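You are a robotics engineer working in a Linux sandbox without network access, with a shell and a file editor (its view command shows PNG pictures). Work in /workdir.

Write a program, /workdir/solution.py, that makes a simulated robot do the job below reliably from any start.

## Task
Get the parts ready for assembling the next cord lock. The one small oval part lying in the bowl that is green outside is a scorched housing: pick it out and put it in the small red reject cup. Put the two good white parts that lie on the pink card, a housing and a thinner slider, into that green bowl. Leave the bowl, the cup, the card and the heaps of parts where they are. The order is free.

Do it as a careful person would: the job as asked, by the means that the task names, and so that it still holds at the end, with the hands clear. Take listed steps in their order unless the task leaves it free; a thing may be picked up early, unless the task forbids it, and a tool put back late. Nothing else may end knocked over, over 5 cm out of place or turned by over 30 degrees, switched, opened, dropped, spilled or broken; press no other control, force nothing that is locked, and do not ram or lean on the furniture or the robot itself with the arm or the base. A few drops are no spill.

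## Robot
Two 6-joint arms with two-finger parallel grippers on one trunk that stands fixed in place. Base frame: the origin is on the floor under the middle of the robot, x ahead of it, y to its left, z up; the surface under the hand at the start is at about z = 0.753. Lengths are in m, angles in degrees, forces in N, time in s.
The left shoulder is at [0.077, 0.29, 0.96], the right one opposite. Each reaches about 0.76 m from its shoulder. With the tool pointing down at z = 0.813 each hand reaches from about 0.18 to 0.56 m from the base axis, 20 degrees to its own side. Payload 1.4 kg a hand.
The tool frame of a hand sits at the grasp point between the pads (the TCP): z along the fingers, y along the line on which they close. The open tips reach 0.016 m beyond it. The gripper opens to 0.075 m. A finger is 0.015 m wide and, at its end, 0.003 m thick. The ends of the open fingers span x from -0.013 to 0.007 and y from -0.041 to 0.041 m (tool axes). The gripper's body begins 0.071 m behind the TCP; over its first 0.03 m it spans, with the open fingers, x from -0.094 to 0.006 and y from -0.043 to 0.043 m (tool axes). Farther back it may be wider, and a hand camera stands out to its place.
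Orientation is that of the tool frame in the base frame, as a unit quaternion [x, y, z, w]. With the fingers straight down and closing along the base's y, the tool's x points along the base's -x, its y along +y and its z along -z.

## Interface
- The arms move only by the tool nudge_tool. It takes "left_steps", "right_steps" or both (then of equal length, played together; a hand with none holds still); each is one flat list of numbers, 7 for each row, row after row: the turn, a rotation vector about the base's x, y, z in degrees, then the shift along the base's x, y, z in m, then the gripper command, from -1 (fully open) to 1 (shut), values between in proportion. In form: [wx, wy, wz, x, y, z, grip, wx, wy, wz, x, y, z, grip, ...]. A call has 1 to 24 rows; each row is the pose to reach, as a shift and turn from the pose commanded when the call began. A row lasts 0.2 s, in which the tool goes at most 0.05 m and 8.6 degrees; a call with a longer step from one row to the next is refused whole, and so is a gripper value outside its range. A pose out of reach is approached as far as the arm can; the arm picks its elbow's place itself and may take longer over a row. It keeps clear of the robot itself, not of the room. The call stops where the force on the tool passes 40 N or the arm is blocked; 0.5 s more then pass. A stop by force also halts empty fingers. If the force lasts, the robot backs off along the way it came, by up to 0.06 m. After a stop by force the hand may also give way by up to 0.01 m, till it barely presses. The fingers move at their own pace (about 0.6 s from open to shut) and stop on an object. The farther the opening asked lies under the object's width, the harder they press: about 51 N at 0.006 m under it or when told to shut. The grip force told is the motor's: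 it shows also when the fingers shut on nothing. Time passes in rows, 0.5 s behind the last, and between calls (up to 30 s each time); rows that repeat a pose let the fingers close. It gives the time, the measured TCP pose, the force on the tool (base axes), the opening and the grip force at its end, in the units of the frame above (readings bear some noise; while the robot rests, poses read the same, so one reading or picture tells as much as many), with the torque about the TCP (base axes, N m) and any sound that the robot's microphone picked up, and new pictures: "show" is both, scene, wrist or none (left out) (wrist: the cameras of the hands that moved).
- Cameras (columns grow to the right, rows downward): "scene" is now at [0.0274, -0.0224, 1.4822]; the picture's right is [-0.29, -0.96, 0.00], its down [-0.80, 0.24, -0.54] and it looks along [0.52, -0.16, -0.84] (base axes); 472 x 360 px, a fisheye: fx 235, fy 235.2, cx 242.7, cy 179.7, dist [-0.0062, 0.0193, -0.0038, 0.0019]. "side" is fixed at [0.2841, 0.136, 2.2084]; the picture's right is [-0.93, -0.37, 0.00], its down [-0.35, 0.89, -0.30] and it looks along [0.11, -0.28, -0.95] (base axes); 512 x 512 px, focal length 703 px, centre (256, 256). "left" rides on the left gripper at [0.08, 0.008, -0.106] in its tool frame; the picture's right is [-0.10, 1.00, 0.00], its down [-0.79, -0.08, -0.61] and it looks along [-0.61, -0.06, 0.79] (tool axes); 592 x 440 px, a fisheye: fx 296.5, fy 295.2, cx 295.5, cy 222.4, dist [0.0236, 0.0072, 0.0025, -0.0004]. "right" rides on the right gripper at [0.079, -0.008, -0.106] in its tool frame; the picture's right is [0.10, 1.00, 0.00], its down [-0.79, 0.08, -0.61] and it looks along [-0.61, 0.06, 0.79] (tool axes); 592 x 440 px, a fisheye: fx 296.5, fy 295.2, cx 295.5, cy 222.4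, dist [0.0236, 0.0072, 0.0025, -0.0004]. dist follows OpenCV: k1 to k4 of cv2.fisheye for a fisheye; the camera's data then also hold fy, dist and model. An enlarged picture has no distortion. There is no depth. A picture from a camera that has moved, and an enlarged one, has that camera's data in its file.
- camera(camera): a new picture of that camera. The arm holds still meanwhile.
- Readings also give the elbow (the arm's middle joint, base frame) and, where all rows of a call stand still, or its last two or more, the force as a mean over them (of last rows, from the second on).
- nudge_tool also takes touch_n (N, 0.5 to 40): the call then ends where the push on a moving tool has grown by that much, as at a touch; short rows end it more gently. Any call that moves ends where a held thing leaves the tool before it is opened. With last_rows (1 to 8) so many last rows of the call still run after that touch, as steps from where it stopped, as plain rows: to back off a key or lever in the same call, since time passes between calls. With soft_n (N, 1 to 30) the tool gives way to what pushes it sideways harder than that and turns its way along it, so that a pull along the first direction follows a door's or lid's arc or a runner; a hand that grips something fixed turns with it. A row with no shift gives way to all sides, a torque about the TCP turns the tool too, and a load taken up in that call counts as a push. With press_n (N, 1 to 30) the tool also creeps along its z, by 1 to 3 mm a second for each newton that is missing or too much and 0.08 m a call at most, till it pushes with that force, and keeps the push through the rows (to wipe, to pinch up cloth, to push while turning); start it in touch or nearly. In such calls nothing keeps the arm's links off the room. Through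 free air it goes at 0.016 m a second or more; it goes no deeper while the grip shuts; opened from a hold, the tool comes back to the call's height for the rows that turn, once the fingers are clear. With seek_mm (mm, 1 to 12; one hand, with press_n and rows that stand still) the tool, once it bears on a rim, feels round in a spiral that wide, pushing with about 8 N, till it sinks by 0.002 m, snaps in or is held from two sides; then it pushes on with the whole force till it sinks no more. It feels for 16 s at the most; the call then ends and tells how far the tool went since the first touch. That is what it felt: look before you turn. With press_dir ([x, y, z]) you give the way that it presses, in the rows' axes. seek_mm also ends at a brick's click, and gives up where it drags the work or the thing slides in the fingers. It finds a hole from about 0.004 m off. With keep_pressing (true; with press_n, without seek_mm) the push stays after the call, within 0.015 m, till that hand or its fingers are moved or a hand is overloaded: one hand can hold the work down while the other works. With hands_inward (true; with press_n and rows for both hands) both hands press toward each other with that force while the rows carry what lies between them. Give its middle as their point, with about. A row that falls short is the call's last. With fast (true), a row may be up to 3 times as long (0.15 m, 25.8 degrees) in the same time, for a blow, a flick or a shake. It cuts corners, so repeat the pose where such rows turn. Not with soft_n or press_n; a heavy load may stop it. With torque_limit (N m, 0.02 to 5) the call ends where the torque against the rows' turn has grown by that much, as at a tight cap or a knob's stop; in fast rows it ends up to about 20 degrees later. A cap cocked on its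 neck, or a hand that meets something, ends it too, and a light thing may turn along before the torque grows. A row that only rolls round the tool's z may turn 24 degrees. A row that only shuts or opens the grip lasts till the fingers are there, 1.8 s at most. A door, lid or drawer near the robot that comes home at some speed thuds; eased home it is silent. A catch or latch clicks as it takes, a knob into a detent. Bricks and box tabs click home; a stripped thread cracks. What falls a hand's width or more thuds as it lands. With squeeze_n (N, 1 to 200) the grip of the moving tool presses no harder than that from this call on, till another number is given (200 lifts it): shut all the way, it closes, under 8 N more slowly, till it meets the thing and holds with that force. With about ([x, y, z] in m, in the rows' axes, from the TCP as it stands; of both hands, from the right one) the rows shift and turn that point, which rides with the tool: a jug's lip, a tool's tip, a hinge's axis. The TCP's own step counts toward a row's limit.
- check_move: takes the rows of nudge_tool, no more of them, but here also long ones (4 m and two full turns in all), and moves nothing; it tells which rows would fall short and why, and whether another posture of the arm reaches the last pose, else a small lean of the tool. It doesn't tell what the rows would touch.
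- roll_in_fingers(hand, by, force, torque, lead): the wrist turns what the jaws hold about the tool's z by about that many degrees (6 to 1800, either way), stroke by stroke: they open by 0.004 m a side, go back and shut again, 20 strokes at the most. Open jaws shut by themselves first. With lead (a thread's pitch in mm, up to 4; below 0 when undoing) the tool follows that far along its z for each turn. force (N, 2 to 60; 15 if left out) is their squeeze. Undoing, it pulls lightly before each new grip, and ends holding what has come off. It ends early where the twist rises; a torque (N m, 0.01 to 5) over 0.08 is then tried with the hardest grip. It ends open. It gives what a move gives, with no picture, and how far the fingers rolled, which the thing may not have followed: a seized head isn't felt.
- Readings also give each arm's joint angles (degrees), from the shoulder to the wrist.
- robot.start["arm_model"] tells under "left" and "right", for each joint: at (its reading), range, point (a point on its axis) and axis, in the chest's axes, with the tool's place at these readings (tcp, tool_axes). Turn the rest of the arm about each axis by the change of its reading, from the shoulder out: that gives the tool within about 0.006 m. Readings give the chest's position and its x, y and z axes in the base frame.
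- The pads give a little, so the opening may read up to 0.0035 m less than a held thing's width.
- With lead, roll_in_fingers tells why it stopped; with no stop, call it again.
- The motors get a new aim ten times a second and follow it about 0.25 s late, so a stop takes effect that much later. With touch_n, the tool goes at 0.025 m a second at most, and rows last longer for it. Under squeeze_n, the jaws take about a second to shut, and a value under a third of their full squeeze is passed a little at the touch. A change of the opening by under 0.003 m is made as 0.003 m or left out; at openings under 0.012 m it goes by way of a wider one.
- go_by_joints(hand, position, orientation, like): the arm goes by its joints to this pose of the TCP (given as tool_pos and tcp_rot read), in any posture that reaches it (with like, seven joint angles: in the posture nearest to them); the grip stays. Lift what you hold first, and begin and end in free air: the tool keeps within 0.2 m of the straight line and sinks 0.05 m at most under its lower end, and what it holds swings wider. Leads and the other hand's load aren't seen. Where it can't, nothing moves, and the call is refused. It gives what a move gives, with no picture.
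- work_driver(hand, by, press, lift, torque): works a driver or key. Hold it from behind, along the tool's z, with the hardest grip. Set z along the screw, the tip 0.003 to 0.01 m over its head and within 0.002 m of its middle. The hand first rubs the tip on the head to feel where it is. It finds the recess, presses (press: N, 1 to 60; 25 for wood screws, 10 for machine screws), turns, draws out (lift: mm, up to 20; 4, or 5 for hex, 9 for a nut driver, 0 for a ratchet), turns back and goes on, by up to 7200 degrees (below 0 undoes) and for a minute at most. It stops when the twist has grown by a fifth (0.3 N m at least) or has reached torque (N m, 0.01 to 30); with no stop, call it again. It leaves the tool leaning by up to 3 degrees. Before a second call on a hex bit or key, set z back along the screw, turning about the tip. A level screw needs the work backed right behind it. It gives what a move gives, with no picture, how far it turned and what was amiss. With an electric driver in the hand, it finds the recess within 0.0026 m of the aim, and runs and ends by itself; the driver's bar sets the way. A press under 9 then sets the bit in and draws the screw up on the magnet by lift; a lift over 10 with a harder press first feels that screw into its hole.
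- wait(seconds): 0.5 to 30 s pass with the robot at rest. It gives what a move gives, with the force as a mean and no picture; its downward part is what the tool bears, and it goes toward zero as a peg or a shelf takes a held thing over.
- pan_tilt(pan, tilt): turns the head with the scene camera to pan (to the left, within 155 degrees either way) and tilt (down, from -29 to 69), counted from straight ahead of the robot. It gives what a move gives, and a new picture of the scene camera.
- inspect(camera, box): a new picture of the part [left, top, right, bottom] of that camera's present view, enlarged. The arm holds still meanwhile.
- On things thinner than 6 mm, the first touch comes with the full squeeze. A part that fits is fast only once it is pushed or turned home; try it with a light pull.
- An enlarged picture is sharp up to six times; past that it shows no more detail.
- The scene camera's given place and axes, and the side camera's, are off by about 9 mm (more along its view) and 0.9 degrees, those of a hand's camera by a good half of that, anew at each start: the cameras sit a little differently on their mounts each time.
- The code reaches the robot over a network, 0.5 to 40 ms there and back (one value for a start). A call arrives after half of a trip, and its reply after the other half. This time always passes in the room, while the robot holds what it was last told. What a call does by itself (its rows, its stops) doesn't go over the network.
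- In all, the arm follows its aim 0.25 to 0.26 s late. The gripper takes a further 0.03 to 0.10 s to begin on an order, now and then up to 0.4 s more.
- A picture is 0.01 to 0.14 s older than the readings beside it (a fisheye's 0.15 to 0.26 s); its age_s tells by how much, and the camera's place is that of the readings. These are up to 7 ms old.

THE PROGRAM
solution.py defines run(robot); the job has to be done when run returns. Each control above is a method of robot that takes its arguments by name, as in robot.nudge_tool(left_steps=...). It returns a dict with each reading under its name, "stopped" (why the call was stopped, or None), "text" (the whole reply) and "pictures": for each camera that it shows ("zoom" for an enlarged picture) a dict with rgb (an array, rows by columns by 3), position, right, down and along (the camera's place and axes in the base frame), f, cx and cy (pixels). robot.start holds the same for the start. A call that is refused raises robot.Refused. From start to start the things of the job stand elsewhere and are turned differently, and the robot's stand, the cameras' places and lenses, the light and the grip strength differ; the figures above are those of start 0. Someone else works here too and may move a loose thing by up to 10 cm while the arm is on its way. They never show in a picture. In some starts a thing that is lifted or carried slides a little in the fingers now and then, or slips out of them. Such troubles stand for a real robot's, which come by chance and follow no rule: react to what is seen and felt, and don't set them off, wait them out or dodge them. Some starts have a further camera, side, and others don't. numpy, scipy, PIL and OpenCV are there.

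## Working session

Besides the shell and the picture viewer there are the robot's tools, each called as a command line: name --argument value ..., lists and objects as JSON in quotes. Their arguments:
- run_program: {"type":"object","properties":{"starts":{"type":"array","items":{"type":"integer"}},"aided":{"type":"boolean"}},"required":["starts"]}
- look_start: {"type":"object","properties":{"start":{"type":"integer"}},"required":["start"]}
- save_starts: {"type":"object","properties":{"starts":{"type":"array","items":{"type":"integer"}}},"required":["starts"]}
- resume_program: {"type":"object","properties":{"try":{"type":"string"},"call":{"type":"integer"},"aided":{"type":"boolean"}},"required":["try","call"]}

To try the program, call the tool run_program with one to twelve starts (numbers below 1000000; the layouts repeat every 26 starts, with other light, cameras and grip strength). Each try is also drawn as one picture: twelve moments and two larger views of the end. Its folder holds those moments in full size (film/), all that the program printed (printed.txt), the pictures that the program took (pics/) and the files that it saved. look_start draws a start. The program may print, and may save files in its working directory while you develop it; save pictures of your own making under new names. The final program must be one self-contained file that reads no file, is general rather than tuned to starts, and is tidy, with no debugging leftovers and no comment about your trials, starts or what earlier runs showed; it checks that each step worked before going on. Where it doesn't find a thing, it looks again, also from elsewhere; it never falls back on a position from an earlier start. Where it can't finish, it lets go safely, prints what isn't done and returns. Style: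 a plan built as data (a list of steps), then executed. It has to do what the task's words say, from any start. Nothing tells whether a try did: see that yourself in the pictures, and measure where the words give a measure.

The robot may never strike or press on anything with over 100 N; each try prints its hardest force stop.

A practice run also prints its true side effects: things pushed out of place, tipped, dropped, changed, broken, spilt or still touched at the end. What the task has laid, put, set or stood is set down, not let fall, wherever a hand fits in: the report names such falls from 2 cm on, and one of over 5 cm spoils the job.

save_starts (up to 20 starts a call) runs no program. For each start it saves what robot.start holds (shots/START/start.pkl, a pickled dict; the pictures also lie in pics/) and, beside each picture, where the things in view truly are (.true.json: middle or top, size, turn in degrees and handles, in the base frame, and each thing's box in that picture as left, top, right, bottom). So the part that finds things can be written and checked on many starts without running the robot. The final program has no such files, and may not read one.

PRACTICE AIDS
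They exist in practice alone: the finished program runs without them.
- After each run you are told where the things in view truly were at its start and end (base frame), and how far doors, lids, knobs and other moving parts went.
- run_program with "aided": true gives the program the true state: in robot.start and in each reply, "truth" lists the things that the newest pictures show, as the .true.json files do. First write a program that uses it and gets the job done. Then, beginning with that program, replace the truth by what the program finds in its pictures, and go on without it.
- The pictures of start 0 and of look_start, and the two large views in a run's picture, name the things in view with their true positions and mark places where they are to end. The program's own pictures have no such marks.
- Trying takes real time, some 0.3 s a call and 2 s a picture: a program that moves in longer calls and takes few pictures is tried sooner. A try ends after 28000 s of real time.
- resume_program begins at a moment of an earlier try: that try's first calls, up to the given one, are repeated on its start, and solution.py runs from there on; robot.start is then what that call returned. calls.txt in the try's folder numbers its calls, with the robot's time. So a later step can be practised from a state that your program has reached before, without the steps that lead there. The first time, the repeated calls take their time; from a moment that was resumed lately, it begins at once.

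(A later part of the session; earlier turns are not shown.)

View /workdir/dev/m1.png

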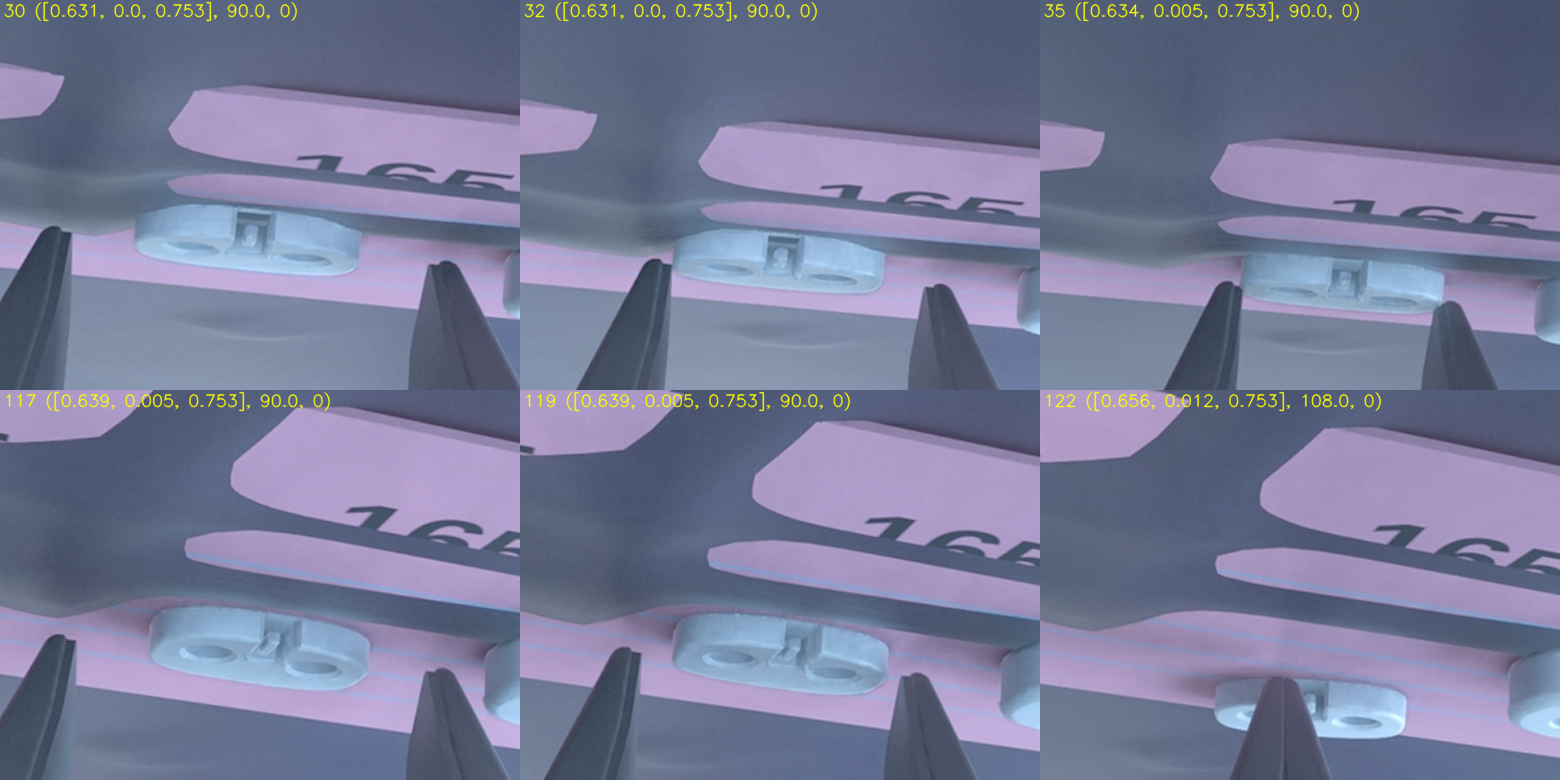

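```bash
cd /workdir && wc -l src/*.py && cat src/a_head.py && cat src/d_arm.py
```

```text
  195 src/a_head.py
  287 src/b_vision.py
  184 src/c_parts.py
  355 src/d_arm.py
  419 src/e_job.py
 1440 total
"""Get the parts ready for the next cord lock.

The scorched housing goes from the green bowl into the red cup; the good housing and the
slider go from the pink card into the bowl.  The arms' readings are off by millimetres and
degrees, so every picture of a hand camera is levelled on the rims and the card's edges, and
the parts are measured in it against the fingertips.  Lengths are in m, angles in radians.
"""
import copy
from contextlib import contextmanager
from dataclasses import dataclass, replace
from functools import cache
from itertools import product

import cv2
import numpy as np
from scipy.ndimage import map_coordinates, uniform_filter1d
from scipy.optimize import least_squares, minimize
from scipy.spatial.transform import Rotation

DEG = np.pi / 180
UP = np.array([0.0, 0.0, 1.0])
TABLE = 0.75
GROUND = TABLE + 0.001      # what a part lies on outside the vessels
CLOTH = TABLE + 0.0033      # where the cloth stops a fingertip


# ---------------------------------------------------------------- the things of the job

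@dataclass(frozen=True)
class Vessel:
    """A round vessel, white inside.  Heights count from the table."""
    name: str
    radius: float          # of the white inside, at the rim
    height: float
    floor: float
    floor_radius: float
    wall: tuple            # middle line of the wall as (radius, height) points
    hue: tuple             # direction of the outside's colour in (red, blue) tone
    berth: float           # how far aside of the middle a part is laid, to leave room for another


@dataclass(frozen=True)
class Card:
    name: str
    length: float
    width: float
    height: float


@dataclass(frozen=True)
class Part:
    """A flat oval part with two cord holes."""
    name: str
    length: float
    width: float
    height: float
    roundness: tuple       # of its two long sides: 1 for an ellipse, less for squarer corners
    bevel: float           # radius of its rounded upper and lower edges
    hole_shift: float      # of the holes, toward the first of these sides
    cuts: tuple            # dark slots in its face, as x from and to, y from and to
    notched: bool = False  # one long side has a gap, into which a fingertip's corner would sink
    scorched: bool = False


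BOWL = Vessel("green bowl", 0.0614, 0.050, 0.008, 0.026,
              ((0.028, 0.006), (0.046, 0.022), (0.061, 0.048)), (-0.7, -0.7), 0.01)
CUP = Vessel("red cup", 0.0381, 0.0365, 0.007, 0.031,
             ((0.035, 0.002), (0.037, 0.034)), (1.0, 0.0), 0.0)
CARD = Card("pink card", 0.1267, 0.076, 0.001)
HOUSING = Part("good housing", 0.0257, 0.0169, 0.0063, (0.78, 0.83), 0.0013, -0.0007,
               ((-0.0022, -0.0012, -0.0027, 0.0013), (0.0012, 0.0022, -0.0027, 0.0013)))
SCORCHED = replace(HOUSING, name="scorched housing", scorched=True)
SLIDER = Part("slider", 0.0226, 0.014, 0.004, (0.84, 0.62), 0.0005, 0.0009,
              ((-0.0017, 0.0017, 0.001, 0.007),), notched=True)
REJECT = replace(SLIDER, name="earlier reject")
VESSELS = (BOWL, CUP)
LANDMARKS = (BOWL, CUP, CARD)
HOLE_RADIUS, HOLE_OFFSET, HOLE_DEPTH = 0.0024, 0.0056, 0.0003


@dataclass(frozen=True)
class Spot:
    """Where a part lies: its middle, the direction of its length and what it lies on."""
    part: Part
    xy: np.ndarray
    yaw: float
    level: float
    vessel: Vessel = None
    score: float = 0.0

    @property
    def stop(self):
        """The height at which a fingertip meets the ground here."""
        return max(self.level, CLOTH)

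    def gap(self, points):
        """How far plane points lie outside the part."""
        along, across = np.moveaxis(spin(points - self.xy, -self.yaw), -1, 0)
        straight = (self.part.length - self.part.width) / 2
        return np.hypot(np.maximum(np.abs(along) - straight, 0), across) - self.part.width / 2


# ---------------------------------------------------------------- geometry

def turn(vector):
    return Rotation.from_rotvec(vector).as_matrix()


def turn_vector(matrix):
    return Rotation.from_matrix(matrix).as_rotvec()


def heading(angle):
    return np.stack([np.cos(angle), np.sin(angle)], axis=-1)


def spin(points, angle):
    """Plane points turned about the origin."""
    c, s = np.cos(angle), np.sin(angle)
    return np.asarray(points) @ np.array([[c, s], [-s, c]])


def at_level(xy, z):
    xy = np.asarray(xy, float)
    return np.concatenate([xy, np.full(xy.shape[:-1] + (1,), z)], axis=-1)


def circle(middle, radius, count):
    return np.asarray(middle)[:2] + radius * heading(np.linspace(0, 2 * np.pi, count, endpoint=False))


def distance(a, b):
    return float(np.linalg.norm(np.asarray(a)[:2] - np.asarray(b)[:2]))


def unit(vectors):
    return vectors / (np.linalg.norm(vectors, axis=-1, keepdims=True) + 1e-12)


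def oval(part, count=48, inset=0.0):
    """Outline of a part, its length along x."""
    ring = heading(np.linspace(0, 2 * np.pi, count, endpoint=False))
    power = np.where(ring[:, 1:] > 0, *part.roundness)
    return np.sign(ring) * np.abs(ring) ** power * (np.array([part.length, part.width]) / 2 - inset)


def outline(thing, place):
    """Points on a vessel's rim or the card's edge at place (x, y, yaw), with inward normals."""
    if isinstance(thing, Vessel):
        inward = -heading(np.linspace(0, 2 * np.pi, int(thing.radius * 1300), endpoint=False))
        points = -inward * thing.radius
    else:
        half = np.array([thing.length, thing.width]) / 2
        points, inward = [], []
        for normal in np.array([(1, 0), (-1, 0), (0, 1), (0, -1)]):
            edge = half * np.abs(normal[::-1])
            for share in np.linspace(-0.94, 0.94, int(edge.max() * 500)):
                points.append(-normal * half + share * edge)
                inward.append(normal)
        points, inward = spin(points, place[2]), spin(inward, place[2])
    return at_level(points + place[:2], TABLE + thing.height), at_level(inward, 0.0)


# ---------------------------------------------------------------- the gripper's shape (tool frame)

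HEEL = np.array([0.007, 0.0, 0.016])        # the fingertip's corner on the camera's side
TOE = np.array([-0.005, 0.0, 0.016])        # and its other one
FINGER = np.array([(0.016, -0.005, 0.003), (-0.016, -0.032, 0.008),
                   (-0.040, -0.054, 0.020), (-0.060, -0.090, 0.030)])   # z, far x, thickness
APEX = np.array([0.0057, 0.0012, 0.0152])   # what the hand camera sees as a finger's point


def finger_points(opening, side, depths):
    """Points on the two faces of one finger at the given tool z."""
    far, thick = (np.interp(-depths, -FINGER[:, 0], FINGER[:, i]) for i in (1, 2))
    return np.array([(x, side * (opening / 2 + y), z)
                     for z, far_x, t in zip(depths, far, thick)
                     for x in np.linspace(far_x, HEEL[0], 6) for y in (0.0, t)])


def box_points(low, high, count=5):
    axes = [np.linspace(a, b, count) for a, b in zip(low, high)]
    return np.stack(np.meshgrid(*axes), axis=-1).reshape(-1, 3)


BODY = box_points((-0.094, -0.050, -0.105), (0.006, 0.050, -0.062))
CAMERA_POD = box_points((0.060, -0.026, -0.130), (0.104, 0.026, -0.094), 4)


@cache
def hand_points(opening):
    depths = np.arange(FINGER[0, 0], FINGER[-1, 0], -0.004)
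    return np.vstack([finger_points(opening, side, depths) for side in (-1, 1)] + [BODY, CAMERA_POD])


# ---------------------------------------------------------------- the arms

HOVER = TABLE + BOWL.height + 0.03      # fingertips at this height pass over the vessels
WIDEST = 0.075
SQUEEZE = 3.0       # N, to hold a part: a hard pinch on its upper edge squeezes it out
SHOVE = 25.0        # N, to slide the fingertips over the ground
PACES = {False: (0.035, 6 * DEG), True: (0.007, 2.5 * DEG)}     # longest row, by whether a part is held
TRUNK = 0.07        # how far the robot's body stands out from the line between its shoulders


class Mishap(Exception):
    """A step didn't work; looking again and repeating it may help."""


class Chain:
    """An arm's joints, worked out for many postures at once."""

    def __init__(self, start, side):
        model, chest = start["arm_model"][side], np.transpose(start["chest axes"])
        self.used = np.linalg.norm(model["axis"], axis=1) > 0.5
        self.home = np.array(model["at"])[self.used] * DEG
        self.limits = np.array(model["range"])[self.used].T * DEG
        self.points = np.array(model["point"])[self.used] @ chest.T + start["chest position"]
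        self.axes = unit(np.array(model["axis"])[self.used] @ chest.T)
        self.tcp = chest @ model["tcp"] + start["chest position"]
        self.tool = Rotation.from_matrix(chest @ np.transpose(model["tool_axes"])).as_matrix()

    def forward(self, joints):
        """The tool's positions and rotations, and a point and the direction of each joint's axis."""
        rotation, shift, points, axes = np.tile(np.eye(3), (len(joints), 1, 1)), 0.0, [], []
        for point, axis, angles in zip(self.points, self.axes, (joints - self.home).T):
            points.append(rotation @ point + shift)
            axes.append(rotation @ axis)
            rotation = rotation @ turn(np.outer(angles, axis))
            shift = points[-1] - rotation @ point
        return rotation @ self.tcp + shift, rotation @ self.tool, np.stack(points, 1), np.stack(axes, 1)

    def solve(self, positions, rotations):
        """Joint angles for the poses, and whether they reach them."""
        joints = np.tile(self.home, (len(positions), 1))
        for _ in range(30):
            position, rotation, points, axes = self.forward(joints)
            miss = np.hstack([positions - position, 0.2 * turn_vector(rotations @ rotation.swapaxes(1, 2))])
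            effect = np.concatenate([np.cross(axes, position[:, None] - points), 0.2 * axes], axis=2)
            step = np.linalg.solve(effect @ effect.swapaxes(1, 2) + 1e-4 * np.eye(6), effect @ miss[..., None])[..., 0]
            joints = np.clip(joints + step / np.maximum(np.abs(step).max(axis=1, keepdims=True) / 0.4, 1), *self.limits)
        return joints, np.linalg.norm(miss, axis=1) < 0.001

    def strain(self, positions, rotations):
        """A cost for poses near the stretched arm, a joint's stop or the body; infinite for those beyond."""
        joints, reached = self.solve(positions, rotations)
        room = np.minimum(joints - self.limits[0], self.limits[1] - joints) / DEG
        hand = np.vstack([BODY, CAMERA_POD]) @ rotations.swapaxes(1, 2) + positions[:, None]
        ahead, aside = np.moveaxis(np.abs(hand[..., :2]) - np.abs(self.points[0, :2]), -1, 0)
        clearance = np.hypot(np.maximum(ahead, 0), np.maximum(aside, 0)).min(axis=1) - TRUNK
        cost = ((np.maximum(40 - room[:, 2], 0) / 15) ** 2 + (np.maximum(15 - room.min(axis=1), 0) / 8) ** 2
                + (np.maximum(0.03 - clearance, 0) / 0.01) ** 2)
        return np.where(reached & (room.min(axis=1) > 4) & (room[:, 2] > 12) & (clearance > -0.02), cost, np.inf)


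class Arm:
    """One arm.  Its poses are its readings, corrected by what its camera has shown of the table."""

    def __init__(self, robot, side):
        self.robot, self.side = robot, side
        self.chain = Chain(robot.start, side)
        self.tilt, self.shift = np.eye(3), np.zeros(3)
        self.mount = np.zeros(3)            # shift of the camera, in the tool frame
        self.levelled = self.calibrated = self.parked = False
        self.grip = -1.0
        self.reply = robot.start
        self.eye = View(robot.start["pictures"][side])      # the camera, in the tool frame
        self.eye.position = (self.eye.position - self.position) @ self.rotation
        self.eye.axes = self.rotation.T @ self.eye.axes

    def reading(self, name):
        return np.array(self.reply[f"{self.side}_{name}"], float)

    @property
    def position(self):
        return self.reading("tool_pos") + self.shift

    @property
    def rotation(self):
        return self.tilt @ Rotation.from_quat(self.reading("tcp_rot")).as_matrix()

    @property
    def opening(self):
        return float(self.reading("opening"))

    @property
    def holding(self):
        return self.grip == 1.0 and self.opening > 0.0015

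    @property
    def tip_height(self):
        upward = self.rotation[2]
        return self.position[2] + min(HEEL @ upward, TOE @ upward) - abs(upward[1]) * self.opening / 2

    def as_read(self, positions, rotations):
        return positions - self.shift, self.tilt.T @ rotations

    def correct(self, error):
        self.tilt = turn([error[0], error[1], 0.0]) @ self.tilt
        self.shift = self.shift + error[2] * UP
        self.levelled = True

    def feel_ground(self, level):
        """The fingertips touch this level: that tells how far from the camera they are."""
        ray = self.rotation @ (APEX - self.eye.position - self.mount)
        step = ray / ray[2] * np.clip(level - self.tip_height, -0.005, 0.005)
        self.shift, self.mount = self.shift + step, self.mount - step @ self.rotation

    def view(self, picture):
        """A picture of this hand's camera, placed as the hand is, with the gripper masked."""
        view, position, rotation = View(picture), self.position, self.rotation
        view.position = position + self.tilt @ (view.position - self.reading("tool_pos")) + rotation @ self.mount
        view.axes, view.pivot = self.tilt @ view.axes, position
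        margin = int(view.focal[0] * (0.008 if self.calibrated else 0.035))
        for side, depths in product((-1, 1), (FINGER[:2, 0], FINGER[1:, 0])):
            view.hide(finger_points(self.opening, side, depths) @ rotation.T + position, margin)
        view.hide(BODY @ rotation.T + position, 3 * margin)
        return view

    def zoom(self, points):
        """An enlarged view of these points; None if they are out of sight."""
        box = frame(self.eye, (points - self.position) @ self.rotation - self.mount)
        return box and self.view(self.robot.inspect(camera=self.side, box=box)["pictures"]["zoom"])

    def calibrate(self):
        """Shift the camera's mount so that the fingertips, seen against white, are where they belong."""
        rotation = self.rotation
        tips = np.array([APEX * (1, side, 1) + (0, side * self.opening / 2, 0) for side in (-1, 1)])
        tips = tips @ rotation.T + self.position
        view = self.zoom(np.vstack([tips + 0.02 * axis for axis in (*rotation.T, *-rotation.T)]))
        pixels = [find_apex(view, tip, tip - 0.01 * rotation[:, 2]) for tip in tips]
        if any(pixel is None for pixel in pixels):
            return
        per_metre = view.focal[0] / np.linalg.norm(tips[0] - view.position)
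        fit = least_squares(lambda shift: np.append((view.project(tips - rotation @ shift) - pixels) / per_metre / 0.0004,
                                                    shift / 0.004), np.zeros(3), x_scale=0.001)
        if fit.cost < 8:
            self.mount, self.calibrated = fit.x, True

    def play(self, shifts, turns, **options):
        """Go through shifts and turns that count from the pose as it is now."""
        self.parked = False
        shift, rotation = np.zeros(3), np.eye(3)
        for first in range(0, len(shifts), 22):
            rows = [[*turn_vector(turns[i] @ rotation.T) / DEG, *(shifts[i] - shift), self.grip]
                    for i in range(len(shifts))[first:first + 22]]
            steps = [float(value) for row in rows + rows[-1:] * 2 for value in row]
            self.reply = self.robot.nudge_tool(**{f"{self.side}_steps": steps}, **options)
            if self.reply["stopped"]:
                raise Mishap(f"the {self.side} arm stopped: {self.reply['stopped']}")
            shift, rotation = shifts[first + len(rows) - 1], turns[first + len(rows) - 1]

    def nudge(self, shift, twist=(0.0, 0.0, 0.0), pace=0.015, **options):
        longest, widest = PACES[self.holding]
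        count = int(max(np.linalg.norm(shift) / min(pace, longest), np.linalg.norm(twist) / widest)) + 1
        shares = np.arange(1, count + 1)[:, None] / count
        self.play(shares * shift, turn(shares * twist), **options)

    def miss(self, pose):
        return pose[0] - self.position, turn_vector(pose[1] @ self.rotation.T)

    def settle(self, pose, tolerance):
        """Go straight to a pose, and on by what is missing while friction holds the arm back."""
        for _ in range(6):
            shift, twist = self.miss(pose)
            if np.linalg.norm(shift * (1, 1, 0.5)) < tolerance and np.linalg.norm(twist) < 2 * DEG + 5 * tolerance:
                return
            self.nudge(shift, twist)
        if np.linalg.norm(self.miss(pose)[0]) > 0.012:
            raise Mishap(f"the {self.side} arm doesn't get to its place")

    def lift(self, height=HOVER):
        for _ in range(4):
            if self.tip_height < height - 0.006:
                self.nudge(UP * (height + 0.006 - self.tip_height), pace=0.012)

    def travel(self, pose):
        """Rise clear, then swing the joints evenly to a pose without sinking on the way."""
        self.lift()
        shift, twist = self.miss(pose)
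        if np.linalg.norm(shift) > 0.03 or np.linalg.norm(twist) > 10 * DEG:
            start = self.reading("joint angles")[self.chain.used] * DEG
            goal = self.chain.solve(*self.as_read(pose[0][None], pose[1][None]))[0][0]
            positions, rotations = self.chain.forward(np.linspace(start, goal, 201))[:2]
            positions[:, 2] = np.maximum(positions[:, 2], np.linspace(*positions[[0, -1], 2], 201))
            turned = np.linalg.norm(turn_vector(rotations[1:] @ rotations[:-1].swapaxes(1, 2)), axis=1)
            moved = np.linalg.norm(np.diff(positions, axis=0), axis=1)
            rows = np.cumsum((np.column_stack([moved, turned]) / PACES[self.holding]).max(axis=1))
            marks = 1 + np.searchsorted(rows, np.linspace(0, rows[-1], int(rows[-1]) + 2)[1:])
            self.play(positions[marks] - positions[0], rotations[marks] @ rotations[0].T)
        self.settle(pose, 0.005)

    def touch_down(self, pose):
        """Step down toward a pose, keeping over it, till the hand no longer follows."""
        pressed = 0.0
        for _ in range(18):
            shift, twist = self.miss(pose)
            before, free = self.position[2], shift[2] < -0.003 and pressed == 0.0
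            self.nudge(np.append(shift[:2] * free, -0.006), twist * free, pace=0.004)
            sunk = before - self.position[2]
            pressed = pressed + 0.006 - sunk if sunk < 0.0025 else 0.0
            if pressed > (0.013 if self.miss(pose)[0][2] > -0.006 else 0.026):
                break
        if abs(self.miss(pose)[0][2]) > 0.012:
            raise Mishap(f"the {self.side} hand meets the ground at a wrong height")

    def open(self, width):
        grip = 1 - 2 * width / WIDEST
        if grip != self.grip:
            self.grip = grip
            self.nudge(np.zeros(3), squeeze_n=SHOVE)

    def shut(self):
        self.grip = 1.0
        self.nudge(np.zeros(3), squeeze_n=SQUEEZE)

    def rest(self):
        self.reply = self.robot.wait(seconds=1.5)

    def park(self):
        """Go up and to this arm's own side, out of the other's way and the head camera's view."""
        if not self.parked:
            self.travel(tool_poses(np.array([0.25, 0.42 * np.sign(self.chain.points[0, 1]), 1.01]), 0.0, 0.0))
            self.parked = True


# ---------------------------------------------------------------- choosing how to hold the hand

LEANS = np.arange(0, 46, 5) * DEG
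PINCH = (np.array([0, 5, 10, 20, 40]) * DEG, (0.006, 0.0045, 0.0035, 0.0023, 0.001))    # by lean: heel to the grip's middle


def tool_poses(point, yaw, lean):
    """Poses that pinch at a point on the ground, the fingers leaning forward along the yaw."""
    rotation = Rotation.from_euler("ZY", np.stack([yaw, np.negative(lean)], axis=-1)).as_matrix() * (-1, 1, -1)
    ahead = heading(yaw) * np.interp(lean, *PINCH)[..., None]
    return point - rotation @ HEEL - at_level(ahead, 0.0), rotation


@dataclass(frozen=True)
class Stance:
    """How a hand stands at a spot, with its fingers opened so far."""
    arm: Arm
    yaw: float
    lean: float
    opening: float
    offset: np.ndarray
    cost: float

    def pose(self, xy, z):
        return tool_poses(at_level(xy[:2] + self.offset, z), self.yaw, self.lean)


@dataclass(frozen=True)
class Load:
    """A part in the fingers: where and how it was taken."""
    spot: Spot
    grasp: Stance

    @property
    def angle(self):
        """Between the part's length and the hand's yaw, once the fingers have squared it."""
        return round((self.spot.yaw - self.grasp.yaw) / (np.pi / 2)) * np.pi / 2

    @property
    def width(self):
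        return self.spot.part.width if abs(np.cos(self.angle)) > 0.5 else self.spot.part.length


def wall_gap(points, inside, places):
    """For each set of points, its least gap to the vessels; it dips into the one named, if any."""
    height, gap = points[..., 2] - TABLE, np.ones(points.shape[:-1])
    for vessel in (vessel for vessel in VESSELS if vessel in places):
        radius = np.linalg.norm(points[..., :2] - places[vessel][:2], axis=-1)
        radii, heights = np.transpose(vessel.wall)
        aside = np.interp(height, heights, radii) - radius if vessel is inside else radius - vessel.radius
        gap = np.minimum(gap, np.maximum(height - vessel.height, aside - 0.002))
    return gap.min(axis=-1)


def part_gap(points, others):
    """For each set of points, its least gap to the parts at these spots."""
    gap = np.ones(points.shape[:-1])
    for other in others:
        gap = np.minimum(gap, np.maximum(points[..., 2] - other.level - other.part.height, other.gap(points[..., :2])))
    return gap.min(axis=-1)


def best_stance(arm, spot, options, places, others=(), load=None):
    """The cheapest of the options (yaw, lean, opening, cost) at a spot, or None.

    With a load, the stance also gets the offset from the spot at which there is most room."""
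    yaws, leans, openings, costs = np.transpose(options)
    point = at_level(spot.xy, spot.stop)
    positions, rotations = tool_poses(point, yaws, leans)
    costs = costs + np.maximum(*(arm.chain.strain(*arm.as_read(positions + rise * UP, rotations))
                                 for rise in (0.0, HOVER - spot.stop)))
    berths, berth_costs, best = np.zeros((1, 2)), 0.0, None
    if load and spot.vessel:
        berths = np.array(list(product(np.linspace(-0.015, 0.015, 7), np.linspace(-0.015, 0.015, 9))))
        berth_costs = (berths[:, 0] / 0.025) ** 2 + ((np.abs(berths[:, 1]) - spot.vessel.berth) / 0.01) ** 2
    for i in np.argsort(costs):
        if costs[i] >= (best.cost if best else np.inf):
            break
        points = hand_points(openings[i]) @ rotations[i].T + positions[i]
        offsets = at_level(spin(berths, yaws[i] + (load.angle if load else 0.0)), 0.0)[:, None]
        if load:
            points = np.vstack([points, point + at_level(spin(oval(load.spot.part, 16), yaws[i] + load.angle), 0.0)])
        walls, parts = wall_gap(points + offsets, spot.vessel, places), part_gap(points + offsets, others)
        camera = positions[i] + rotations[i] @ arm.eye.position + 0.01 * UP
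        sight = wall_gap(np.linspace(point + FACE * UP, camera, 40), spot.vessel, places)
        total = (costs[i] + berth_costs + (np.maximum(0.005 - walls, 0) / 0.002) ** 2
                 + (np.clip(0.004 - parts, 0, 0.008) / 0.0025) ** 2
                 + np.clip(1 - sight / 0.008, 0, 2) * (0.5 if load else 3.0) + np.where(walls < -0.001, np.inf, 0))
        if total.min() < (best.cost if best else np.inf):
            best = Stance(arm, yaws[i], leans[i], openings[i], offsets[total.argmin(), 0, :2], total.min())
    return best


def grasp_options(spot):
    """Ways to take a part: best with upright fingers, across its width or, if notched, by its ends."""
    options = []
    for quarter, skew, lean in product(range(4), (-12, -6, 0, 6, 12), LEANS):
        yaw, by_ends = spot.yaw + (quarter * 90 + skew) * DEG, quarter % 2
        opening = (spot.part.length if by_ends else spot.part.width) + (0.013 if spot.vessel or by_ends else 0.02)
        cost = (lean / (20 * DEG)) ** 2 + (skew / 12) ** 2
        if spot.part.notched:
            cost += 0.0 if by_ends else 3.0 + lean / (2 * DEG)
        else:
            cost += 1.5 if by_ends else 0.0
        options.append((yaw, lean, opening, cost))
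    return options


def free_options(arm, xy, opening, lean=0.0, swing=0):
    """Ways to hold the hand at any yaw; best is that lean, and that swing (degrees) from straight out."""
    outward = np.arctan2(*(xy[:2] - arm.chain.points[0, :2])[::-1])
    return [(outward + angle * DEG, each, opening,
             ((each - lean) / (20 * DEG)) ** 2 + ((angle - swing) / (30 if swing else 80)) ** 2)
            for angle, each in product(range(-90, 91, 15), LEANS)]


def lookout(arm, xy, swing=0, height=0.125):
    """The cost of a pose that points at a place on the table from that height, and the pose."""
    yaws, leans, _, costs = np.transpose(free_options(arm, xy, 0.0, swing=swing))
    positions, rotations = tool_poses(at_level(xy[:2], TABLE), yaws, leans)
    positions = positions - rotations[:, :, 2] * (height / np.cos(leans))[:, None]
    costs = costs + arm.chain.strain(*arm.as_read(positions, rotations))
    best = costs.argmin()
    return costs[best], (positions[best], rotations[best])
```

```bash
cd /workdir && cat src/e_job.py
```

```text
# ---------------------------------------------------------------- the job

OVERLOOKS = ((0.43, -0.05), (0.33, -0.30), (0.40, 0.25), (0.62, -0.15))     # together they cover the arms' reach
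TRIES = 8
LOW = 0.02          # height of the fingertips over the ground for the last look before they touch
STRAY = 0.16        # farthest that a part may be from where it was last known


class GiveUp(Exception):
    """A step can't be done."""


class Job:
    """What is known of the table, and the skills that the plan's steps call."""

    def __init__(self, robot):
        self.robot = robot
        self.arms = [Arm(robot, side) for side in ("right", "left")]
        self.places, self.spots, self.neighbours = {}, {}, []
        self.cloth = np.zeros(3)
        self.load, self.failed = None, []
        self.taken, self.placed = set(), set()

    # ---- looking

    def overlook(self, wanted):
        """Find landmarks with the head camera, and with the hands' where it shows too little."""
        for arm in self.arms:
            arm.park()
        missing, head = set(wanted), self.robot.start["pictures"]["scene"]["position"]
        for xy in map(np.array, OVERLOOKS):
            pan, tilt = np.arctan2(xy[1], xy[0]), np.arctan2(head[2] - TABLE, distance(xy, head))
            reply = self.robot.pan_tilt(pan=float(pan / DEG), tilt=float(min(tilt / DEG, 68)))
            box = frame(View(reply["pictures"]["scene"]), at_level(circle(xy, 0.3, 12), TABLE))
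            view = View(self.robot.inspect(camera="scene", box=box)["pictures"]["zoom"]).balance(xy)
            places = find_landmarks(view, {}, xy, np.array([0.2 * DEG, 0.2 * DEG, 0.002]))[1]
            self.places.update({thing: places[thing] for thing in missing & set(places)})
            missing -= set(places)
            if not missing:
                return
        for xy in map(np.array, OVERLOOKS):
            self.go_look(xy, xy, height=0.2)
            missing -= set(self.look(forget=missing))
            if not missing:
                return
        raise GiveUp("not found: " + ", ".join(thing.name for thing in missing))

    def look(self, forget=()):
        """Level the working arm on a picture of its camera; gives the landmarks that it shows."""
        arm = self.arm
        view = arm.view(self.robot.camera(camera=arm.side)["pictures"][arm.side]).balance(arm.position)
        doubt = np.array([1.2 * DEG, 1.2 * DEG, 0.005] if arm.levelled else [3 * DEG, 3 * DEG, 0.01])
        known = {thing: place for thing, place in self.places.items() if thing not in forget}
        error, places = find_landmarks(view, known, arm.position, doubt)
        if places:
            arm.correct(error)
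        self.places.update(places)
        self.cloth = view.cloth
        return places

    def close_view(self, xy, reach, level):
        view = self.arm.zoom(at_level(circle(xy, reach + 0.025, 12), level))
        if view:
            view.cloth = self.cloth
        return view

    def parts_near(self, xy, reach, level):
        view = self.close_view(xy, reach, level)
        return find_parts(view, self.places, xy, reach, level) if view else []

    def track(self, spot):
        """Measure a part again from close by; it keeps its spot where the fingers or a rim hide it."""
        view = self.close_view(spot.xy, 0.012, spot.level)
        return view and track_part(view, spot, 0.012) or spot

    def take_over(self, arm):
        for other in self.arms:
            if other is not arm:
                other.park()
        self.arm = arm

    def go_look(self, xy, then, swing=0, height=0.125):
        """Bring a camera over a place, with the arm that is best placed for it and for what follows."""
        offers = [(*lookout(arm, xy, swing, height), arm) for arm in ([self.arm] if self.load else self.arms)]
        cost, pose, arm = min(offers, key=lambda offer: offer[0] + min(lookout(offer[2], then)[0], 20)
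                              + 1.5 * (offer[2] is not self.arm))
        if np.isfinite(cost):
            self.take_over(arm)
            arm.travel(pose)

    def visit(self, thing, then):
        """Look at a landmark from above, following it if it has been moved."""
        for swing in (0, 60, -60, None, 0):
            if swing is None:
                self.overlook([thing])
                continue
            for _ in range(3):
                expected = self.places[thing][:2]
                self.go_look(expected, then, swing)
                if thing not in self.look():
                    break
                if distance(self.places[thing], expected) < 0.035:
                    return
        raise GiveUp(f"the {thing.name} can't be seen from near")

    def floor_of(self, thing, part=None):
        """The middle of a vessel's floor, or of the card, as a spot."""
        if thing is CARD:
            return Spot(part, self.places[thing][:2], 0.0, GROUND)
        return Spot(part, self.places[thing][:2], 0.0, TABLE + thing.floor, thing)

    def named(self, spot):
        """A spot whose housing is told by what has been moved so far, where that is surer than its looks."""
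        if spot.part is HOUSING and spot.vessel is BOWL and not self.placed and HOUSING not in self.taken:
            return replace(spot, part=SCORCHED)
        if spot.part is SCORCHED and spot.vessel is not CUP and SCORCHED in self.placed:
            return replace(spot, part=HOUSING)
        return spot

    def pick_out(self, part, xy, reach, level):
        """The part's spot, if the working arm's camera shows it near a place."""
        spots = [self.named(spot) for spot in self.parts_near(xy, reach, level)]
        for spot in spots:
            self.spots.setdefault(spot.part, spot)
        found = min((spot for spot in spots if spot.part == part), key=lambda spot: distance(spot.xy, xy), default=None)
        if found:
            self.spots[part] = found
            self.neighbours = [spot for spot in self.neighbours if distance(spot.xy, xy) > reach]
            self.neighbours += [spot for spot in spots if spot is not found]
        return found

    def locate(self, part, source, target):
        """Seek a part where it was last known, then all round that place and from other sides."""
        if not {source, target} <= set(self.places):
            raise GiveUp("its places aren't found")
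        last, then = self.spots.get(part), self.places[target]
        home = last.vessel if last else source
        self.neighbours = []
        if last and distance(last.xy, self.arm.position) < 0.05 and self.arm.tip_height < HOVER + 0.03:
            self.look()
            found = self.pick_out(part, last.xy, 0.05, last.level)
            if found:
                return found
        if home:
            self.visit(home, then)
            last = self.floor_of(home)
            found = self.pick_out(part, last.xy, 0.06 if home is CARD else 0.035, last.level)
            if found:
                return found
        for swing, height in ((0, 0.14), (70, 0.17), (-70, 0.17), (0, 0.22)):
            self.go_look(last.xy, then, swing, height)
            self.look()
            for xy in (last.xy, *circle(last.xy, STRAY - 0.06, 6)):
                found = self.pick_out(part, xy, 0.06, GROUND)
                if found:
                    return found
            for vessel in VESSELS:
                if swing == 0 and distance(self.places[vessel], last.xy) < STRAY + vessel.radius:
                    self.visit(vessel, then)
                    found = self.pick_out(part, self.places[vessel][:2], 0.035, TABLE + vessel.floor)
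                    if found:
                        return found
        raise GiveUp(f"the {part.name} can't be seen")

    def sight(self, spot, reach):
        """Measure a part again from where the hand is now."""
        found = self.pick_out(spot.part, spot.xy, reach, spot.level)
        if not found:
            raise Mishap(f"the {spot.part.name} isn't seen where it lay")
        return found

    def calibrate(self):
        """Find how the hand camera sits from where it sees the fingertips against the white bowl."""
        arm = self.arm
        arm.open(0.032)
        for swing in (0, 45, -45):
            cost, pose = lookout(arm, self.places[BOWL], swing)
            if arm.calibrated or not np.isfinite(cost):
                continue
            if not arm.levelled:
                arm.travel(pose)
                self.look()
            spot = self.floor_of(BOWL)
            stance = best_stance(arm, replace(spot, level=HOVER), free_options(arm, spot.xy, 0.032, swing=swing), {})
            if stance is None:
                continue
            ahead = 0.025 - (HOVER - TABLE - BOWL.height) * np.tan(32 * DEG + stance.lean)
            arm.travel(stance.pose(spot.xy + ahead * heading(stance.yaw), HOVER))
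            arm.calibrate()

    # ---- handling

    def choose(self, arm, spot, options, others, load=None):
        """The best stance at a spot; yaws that have failed there count as dearer."""
        failed = [stance.yaw for stance, xy in self.failed if stance.arm is arm and distance(xy, spot.xy) < 0.04]
        options = [(yaw, lean, opening, cost + 1.5 * sum(np.cos(yaw - other) > 0.8 for other in failed))
                   for yaw, lean, opening, cost in options]
        return best_stance(arm, spot, options, self.places, others, load)

    @contextmanager
    def attempt(self, stance, spot):
        """Counts a stance as failed unless the block runs through."""
        self.failed.append((stance, spot.xy))
        yield
        self.failed.pop()

    def plan_release(self, load, spot, others=()):
        arm = load.grasp.arm
        options = free_options(arm, spot.xy, round(load.width + 0.008, 3), load.grasp.lean)
        return self.choose(arm, spot, options, others, load)

    def plan_grasp(self, spot, target, arms):
        """The cheapest grasp, counting in how well that arm then reaches the target."""
        offers = []
        for arm in arms:
            grasp = self.choose(arm, spot, grasp_options(spot), self.neighbours)
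            if grasp:
                release = self.plan_release(Load(spot, grasp), self.floor_of(target))
                offers.append((grasp.cost + (release.cost if release else 50) + 0.7 * (arm is not self.arm), grasp))
        if not offers:
            raise Mishap(f"no hand gets at the {spot.part.name}")
        return min(offers, key=lambda offer: offer[0])[1]

    def approach(self, spot, target):
        """Bring the best hand over a part; gives the part's spot as seen from there, and the grasp."""
        grasp = self.plan_grasp(spot, target, self.arms)
        arm = grasp.arm
        self.take_over(arm)
        if not arm.calibrated:
            self.calibrate()
        if not arm.levelled:
            arm.travel(lookout(arm, spot.xy)[1])
            self.look()
        for reach in (0.05, 0.035):
            arm.open(grasp.opening)
            arm.travel(grasp.pose(spot.xy, HOVER))
            self.look()
            aim, yaw, spot = spot.xy, grasp.yaw, self.sight(spot, reach)
            grasp = self.plan_grasp(spot, target, [arm])
            if distance(spot.xy, aim) < 0.012 and np.cos(grasp.yaw - yaw) > 0.97:
                break
        arm.open(grasp.opening)
        arm.travel(grasp.pose(spot.xy, HOVER))
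        return spot, grasp

    def straddle(self, spot, grasp):
        """Set the fingers on the ground close to both sides of a part."""
        arm, lead, width = self.arm, np.zeros(2), Load(spot, grasp).width
        arm.settle(grasp.pose(spot.xy, spot.stop + LOW), 0.005)
        spot = self.track(spot)
        for leeway in (0.0025, 0.0025, 0.003, 0.0035, 0.005):
            aim = spot.xy + lead
            arm.touch_down(grasp.pose(aim, spot.stop))
            arm.feel_ground(spot.stop)
            spot = self.track(spot)
            along, across = spin(arm.miss(grasp.pose(spot.xy, spot.stop))[0][:2], -grasp.yaw)
            if abs(along) < 0.007 and abs(across) < (grasp.opening - width) / 2 - 0.0015:
                arm.open(width + 0.005)
                spot = self.track(spot)
                if abs(spin(arm.miss(grasp.pose(spot.xy, spot.stop))[0][:2], -grasp.yaw)[0]) < leeway:
                    return spot
            lead = 0.7 * arm.miss(grasp.pose(aim, spot.stop))[0][:2] + 0.3 * lead
            arm.open(grasp.opening)
            arm.lift(spot.stop + LOW)
        raise Mishap(f"the fingers don't get beside the {spot.part.name}")

    def pinch(self, load):
        """Close on a part, lightly at first, and see by the opening that it sits square."""
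        arm = self.arm
        for close in (lambda: arm.open(load.width - 0.002), arm.shut):
            close()
            if abs(arm.opening - load.width + 0.0003) > 0.001 or arm.reading("gripper_force") < 2:
                raise Mishap(f"the fingers don't have the {load.spot.part.name} by its sides")

    def pick_up(self, spot, target):
        spot, grasp = self.approach(spot, target)
        with self.attempt(grasp, spot):
            load = Load(self.straddle(spot, grasp), grasp)
            self.pinch(load)
            self.load = load
            self.taken.add(spot.part)
            self.arm.lift()
            self.check_hold()

    def check_hold(self):
        if not self.arm.holding:
            raise Mishap(f"the {self.load.spot.part.name} has left the fingers")

    def set_down(self, stance, spot):
        """From over a spot, lower the load till it touches, and let go."""
        arm, part = self.arm, self.load.spot.part
        arm.settle(stance.pose(spot.xy, spot.stop + LOW), 0.004)
        self.check_hold()
        arm.touch_down(stance.pose(spot.xy, spot.stop))
        self.spots[part], self.load = replace(spot, part=part, xy=spot.xy + stance.offset), None
        arm.open(stance.opening)
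        arm.lift()

    def hover_over(self, vessel, others=()):
        """Carry the load over a vessel, following it if it has been moved; None if it is out of reach."""
        for _ in range(3):
            spot = self.floor_of(vessel)
            stance = self.plan_release(self.load, spot, others)
            if stance is None:
                return None
            with self.attempt(stance, spot):
                self.arm.travel(stance.pose(spot.xy, HOVER))
            self.check_hold()
            if vessel not in self.look():
                self.visit(vessel, spot.xy)
            elif distance(self.places[vessel], spot.xy) < 0.015:
                return stance
        raise Mishap(f"the {vessel.name} isn't where it was")

    def put_in(self, vessel):
        """Lay the load on a free part of a vessel's floor, or else where the other hand can fetch it."""
        stance = self.hover_over(vessel)
        if stance:
            floor = self.floor_of(vessel)
            stance = self.hover_over(vessel, self.parts_near(floor.xy, 0.028, floor.level))
        if stance is None:
            return self.lay_aside()
        floor = self.floor_of(vessel)
        with self.attempt(stance, floor):
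            self.arm.settle(stance.pose(floor.xy, TABLE + vessel.height + 0.008), 0.003)
            self.set_down(stance, floor)

    def lay_aside(self):
        """Lay the load on a free stretch of the card, or else back where it was taken."""
        self.visit(CARD, self.places[CARD])
        card = self.places[CARD]
        others = self.parts_near(card[:2], 0.06, GROUND)
        spots = [Spot(None, card[:2] + along * heading(card[2]), 0.0, GROUND) for along in (0.0, -0.04, 0.04)]
        for spot in [spot for spot in spots if all(other.gap(spot.xy) > 0.02 for other in others)] + [self.load.spot]:
            stance = self.plan_release(self.load, spot, others)
            if stance:
                self.arm.travel(stance.pose(spot.xy, HOVER))
                return self.set_down(stance, spot)
        raise Mishap("there is no place to lay it down")

    def recover(self):
        """After a mishap: note where a lost part fell, and get the hand clear."""
        arm = self.arm
        arm.rest()
        if self.load and not arm.holding:
            part = self.load.spot.part
            self.spots[part], self.load = Spot(part, arm.position[:2], 0.0, GROUND), None
        if not self.load and arm.opening < 0.026:
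            arm.open(0.03)
        arm.lift()

    # ---- the plan's steps

    def survey(self):
        self.overlook(LANDMARKS)

    def bring(self, part, source, target):
        """See to it that a part lies in the target vessel; it is done when it has been seen there."""
        for _ in range(8):
            if self.load:
                self.put_in(target)
            elif self.locate(part, source, target).vessel is target:
                self.placed.add(part)
                self.failed.clear()
                return
            else:
                self.pick_up(self.spots[part], target)
        raise GiveUp("it doesn't stay there")

    def withdraw(self):
        if self.load:
            self.lay_aside()
        for arm in self.arms:
            arm.park()


@dataclass(frozen=True)
class Step:
    words: str
    action: object
    things: tuple = ()


PLAN = [
    Step("find the bowl, the cup and the card", Job.survey),
    Step("put the scorched housing in the red cup", Job.bring, (SCORCHED, BOWL, CUP)),
    Step("put the good housing in the green bowl", Job.bring, (HOUSING, CARD, BOWL)),
    Step("put the slider in the green bowl", Job.bring, (SLIDER, CARD, BOWL)),
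    Step("see that the good housing is still in the bowl", Job.bring, (HOUSING, CARD, BOWL)),
]
WITHDRAW = Step("let go and take the hands away", Job.withdraw)


def carry_out(job, step):
    """Do a step, taking it up again after a mishap; gives None, or why it isn't done."""
    reason = None
    for _ in range(TRIES):
        try:
            if reason:
                job.recover()
            step.action(job, *step.things)
            return None
        except (Mishap, job.robot.Refused) as mishap:
            reason = str(mishap)
            print(f"Looking again: {reason}.")
        except GiveUp as obstacle:
            return str(obstacle)
    return reason


def run(robot):
    job, undone = Job(robot), []
    for step in PLAN + [WITHDRAW]:
        reason = carry_out(job, step)
        if reason:
            undone.append(f"{step.words} ({reason})")
            carry_out(job, WITHDRAW)
    print("Not done: " + "; ".join(undone) if undone else "Done.")
```

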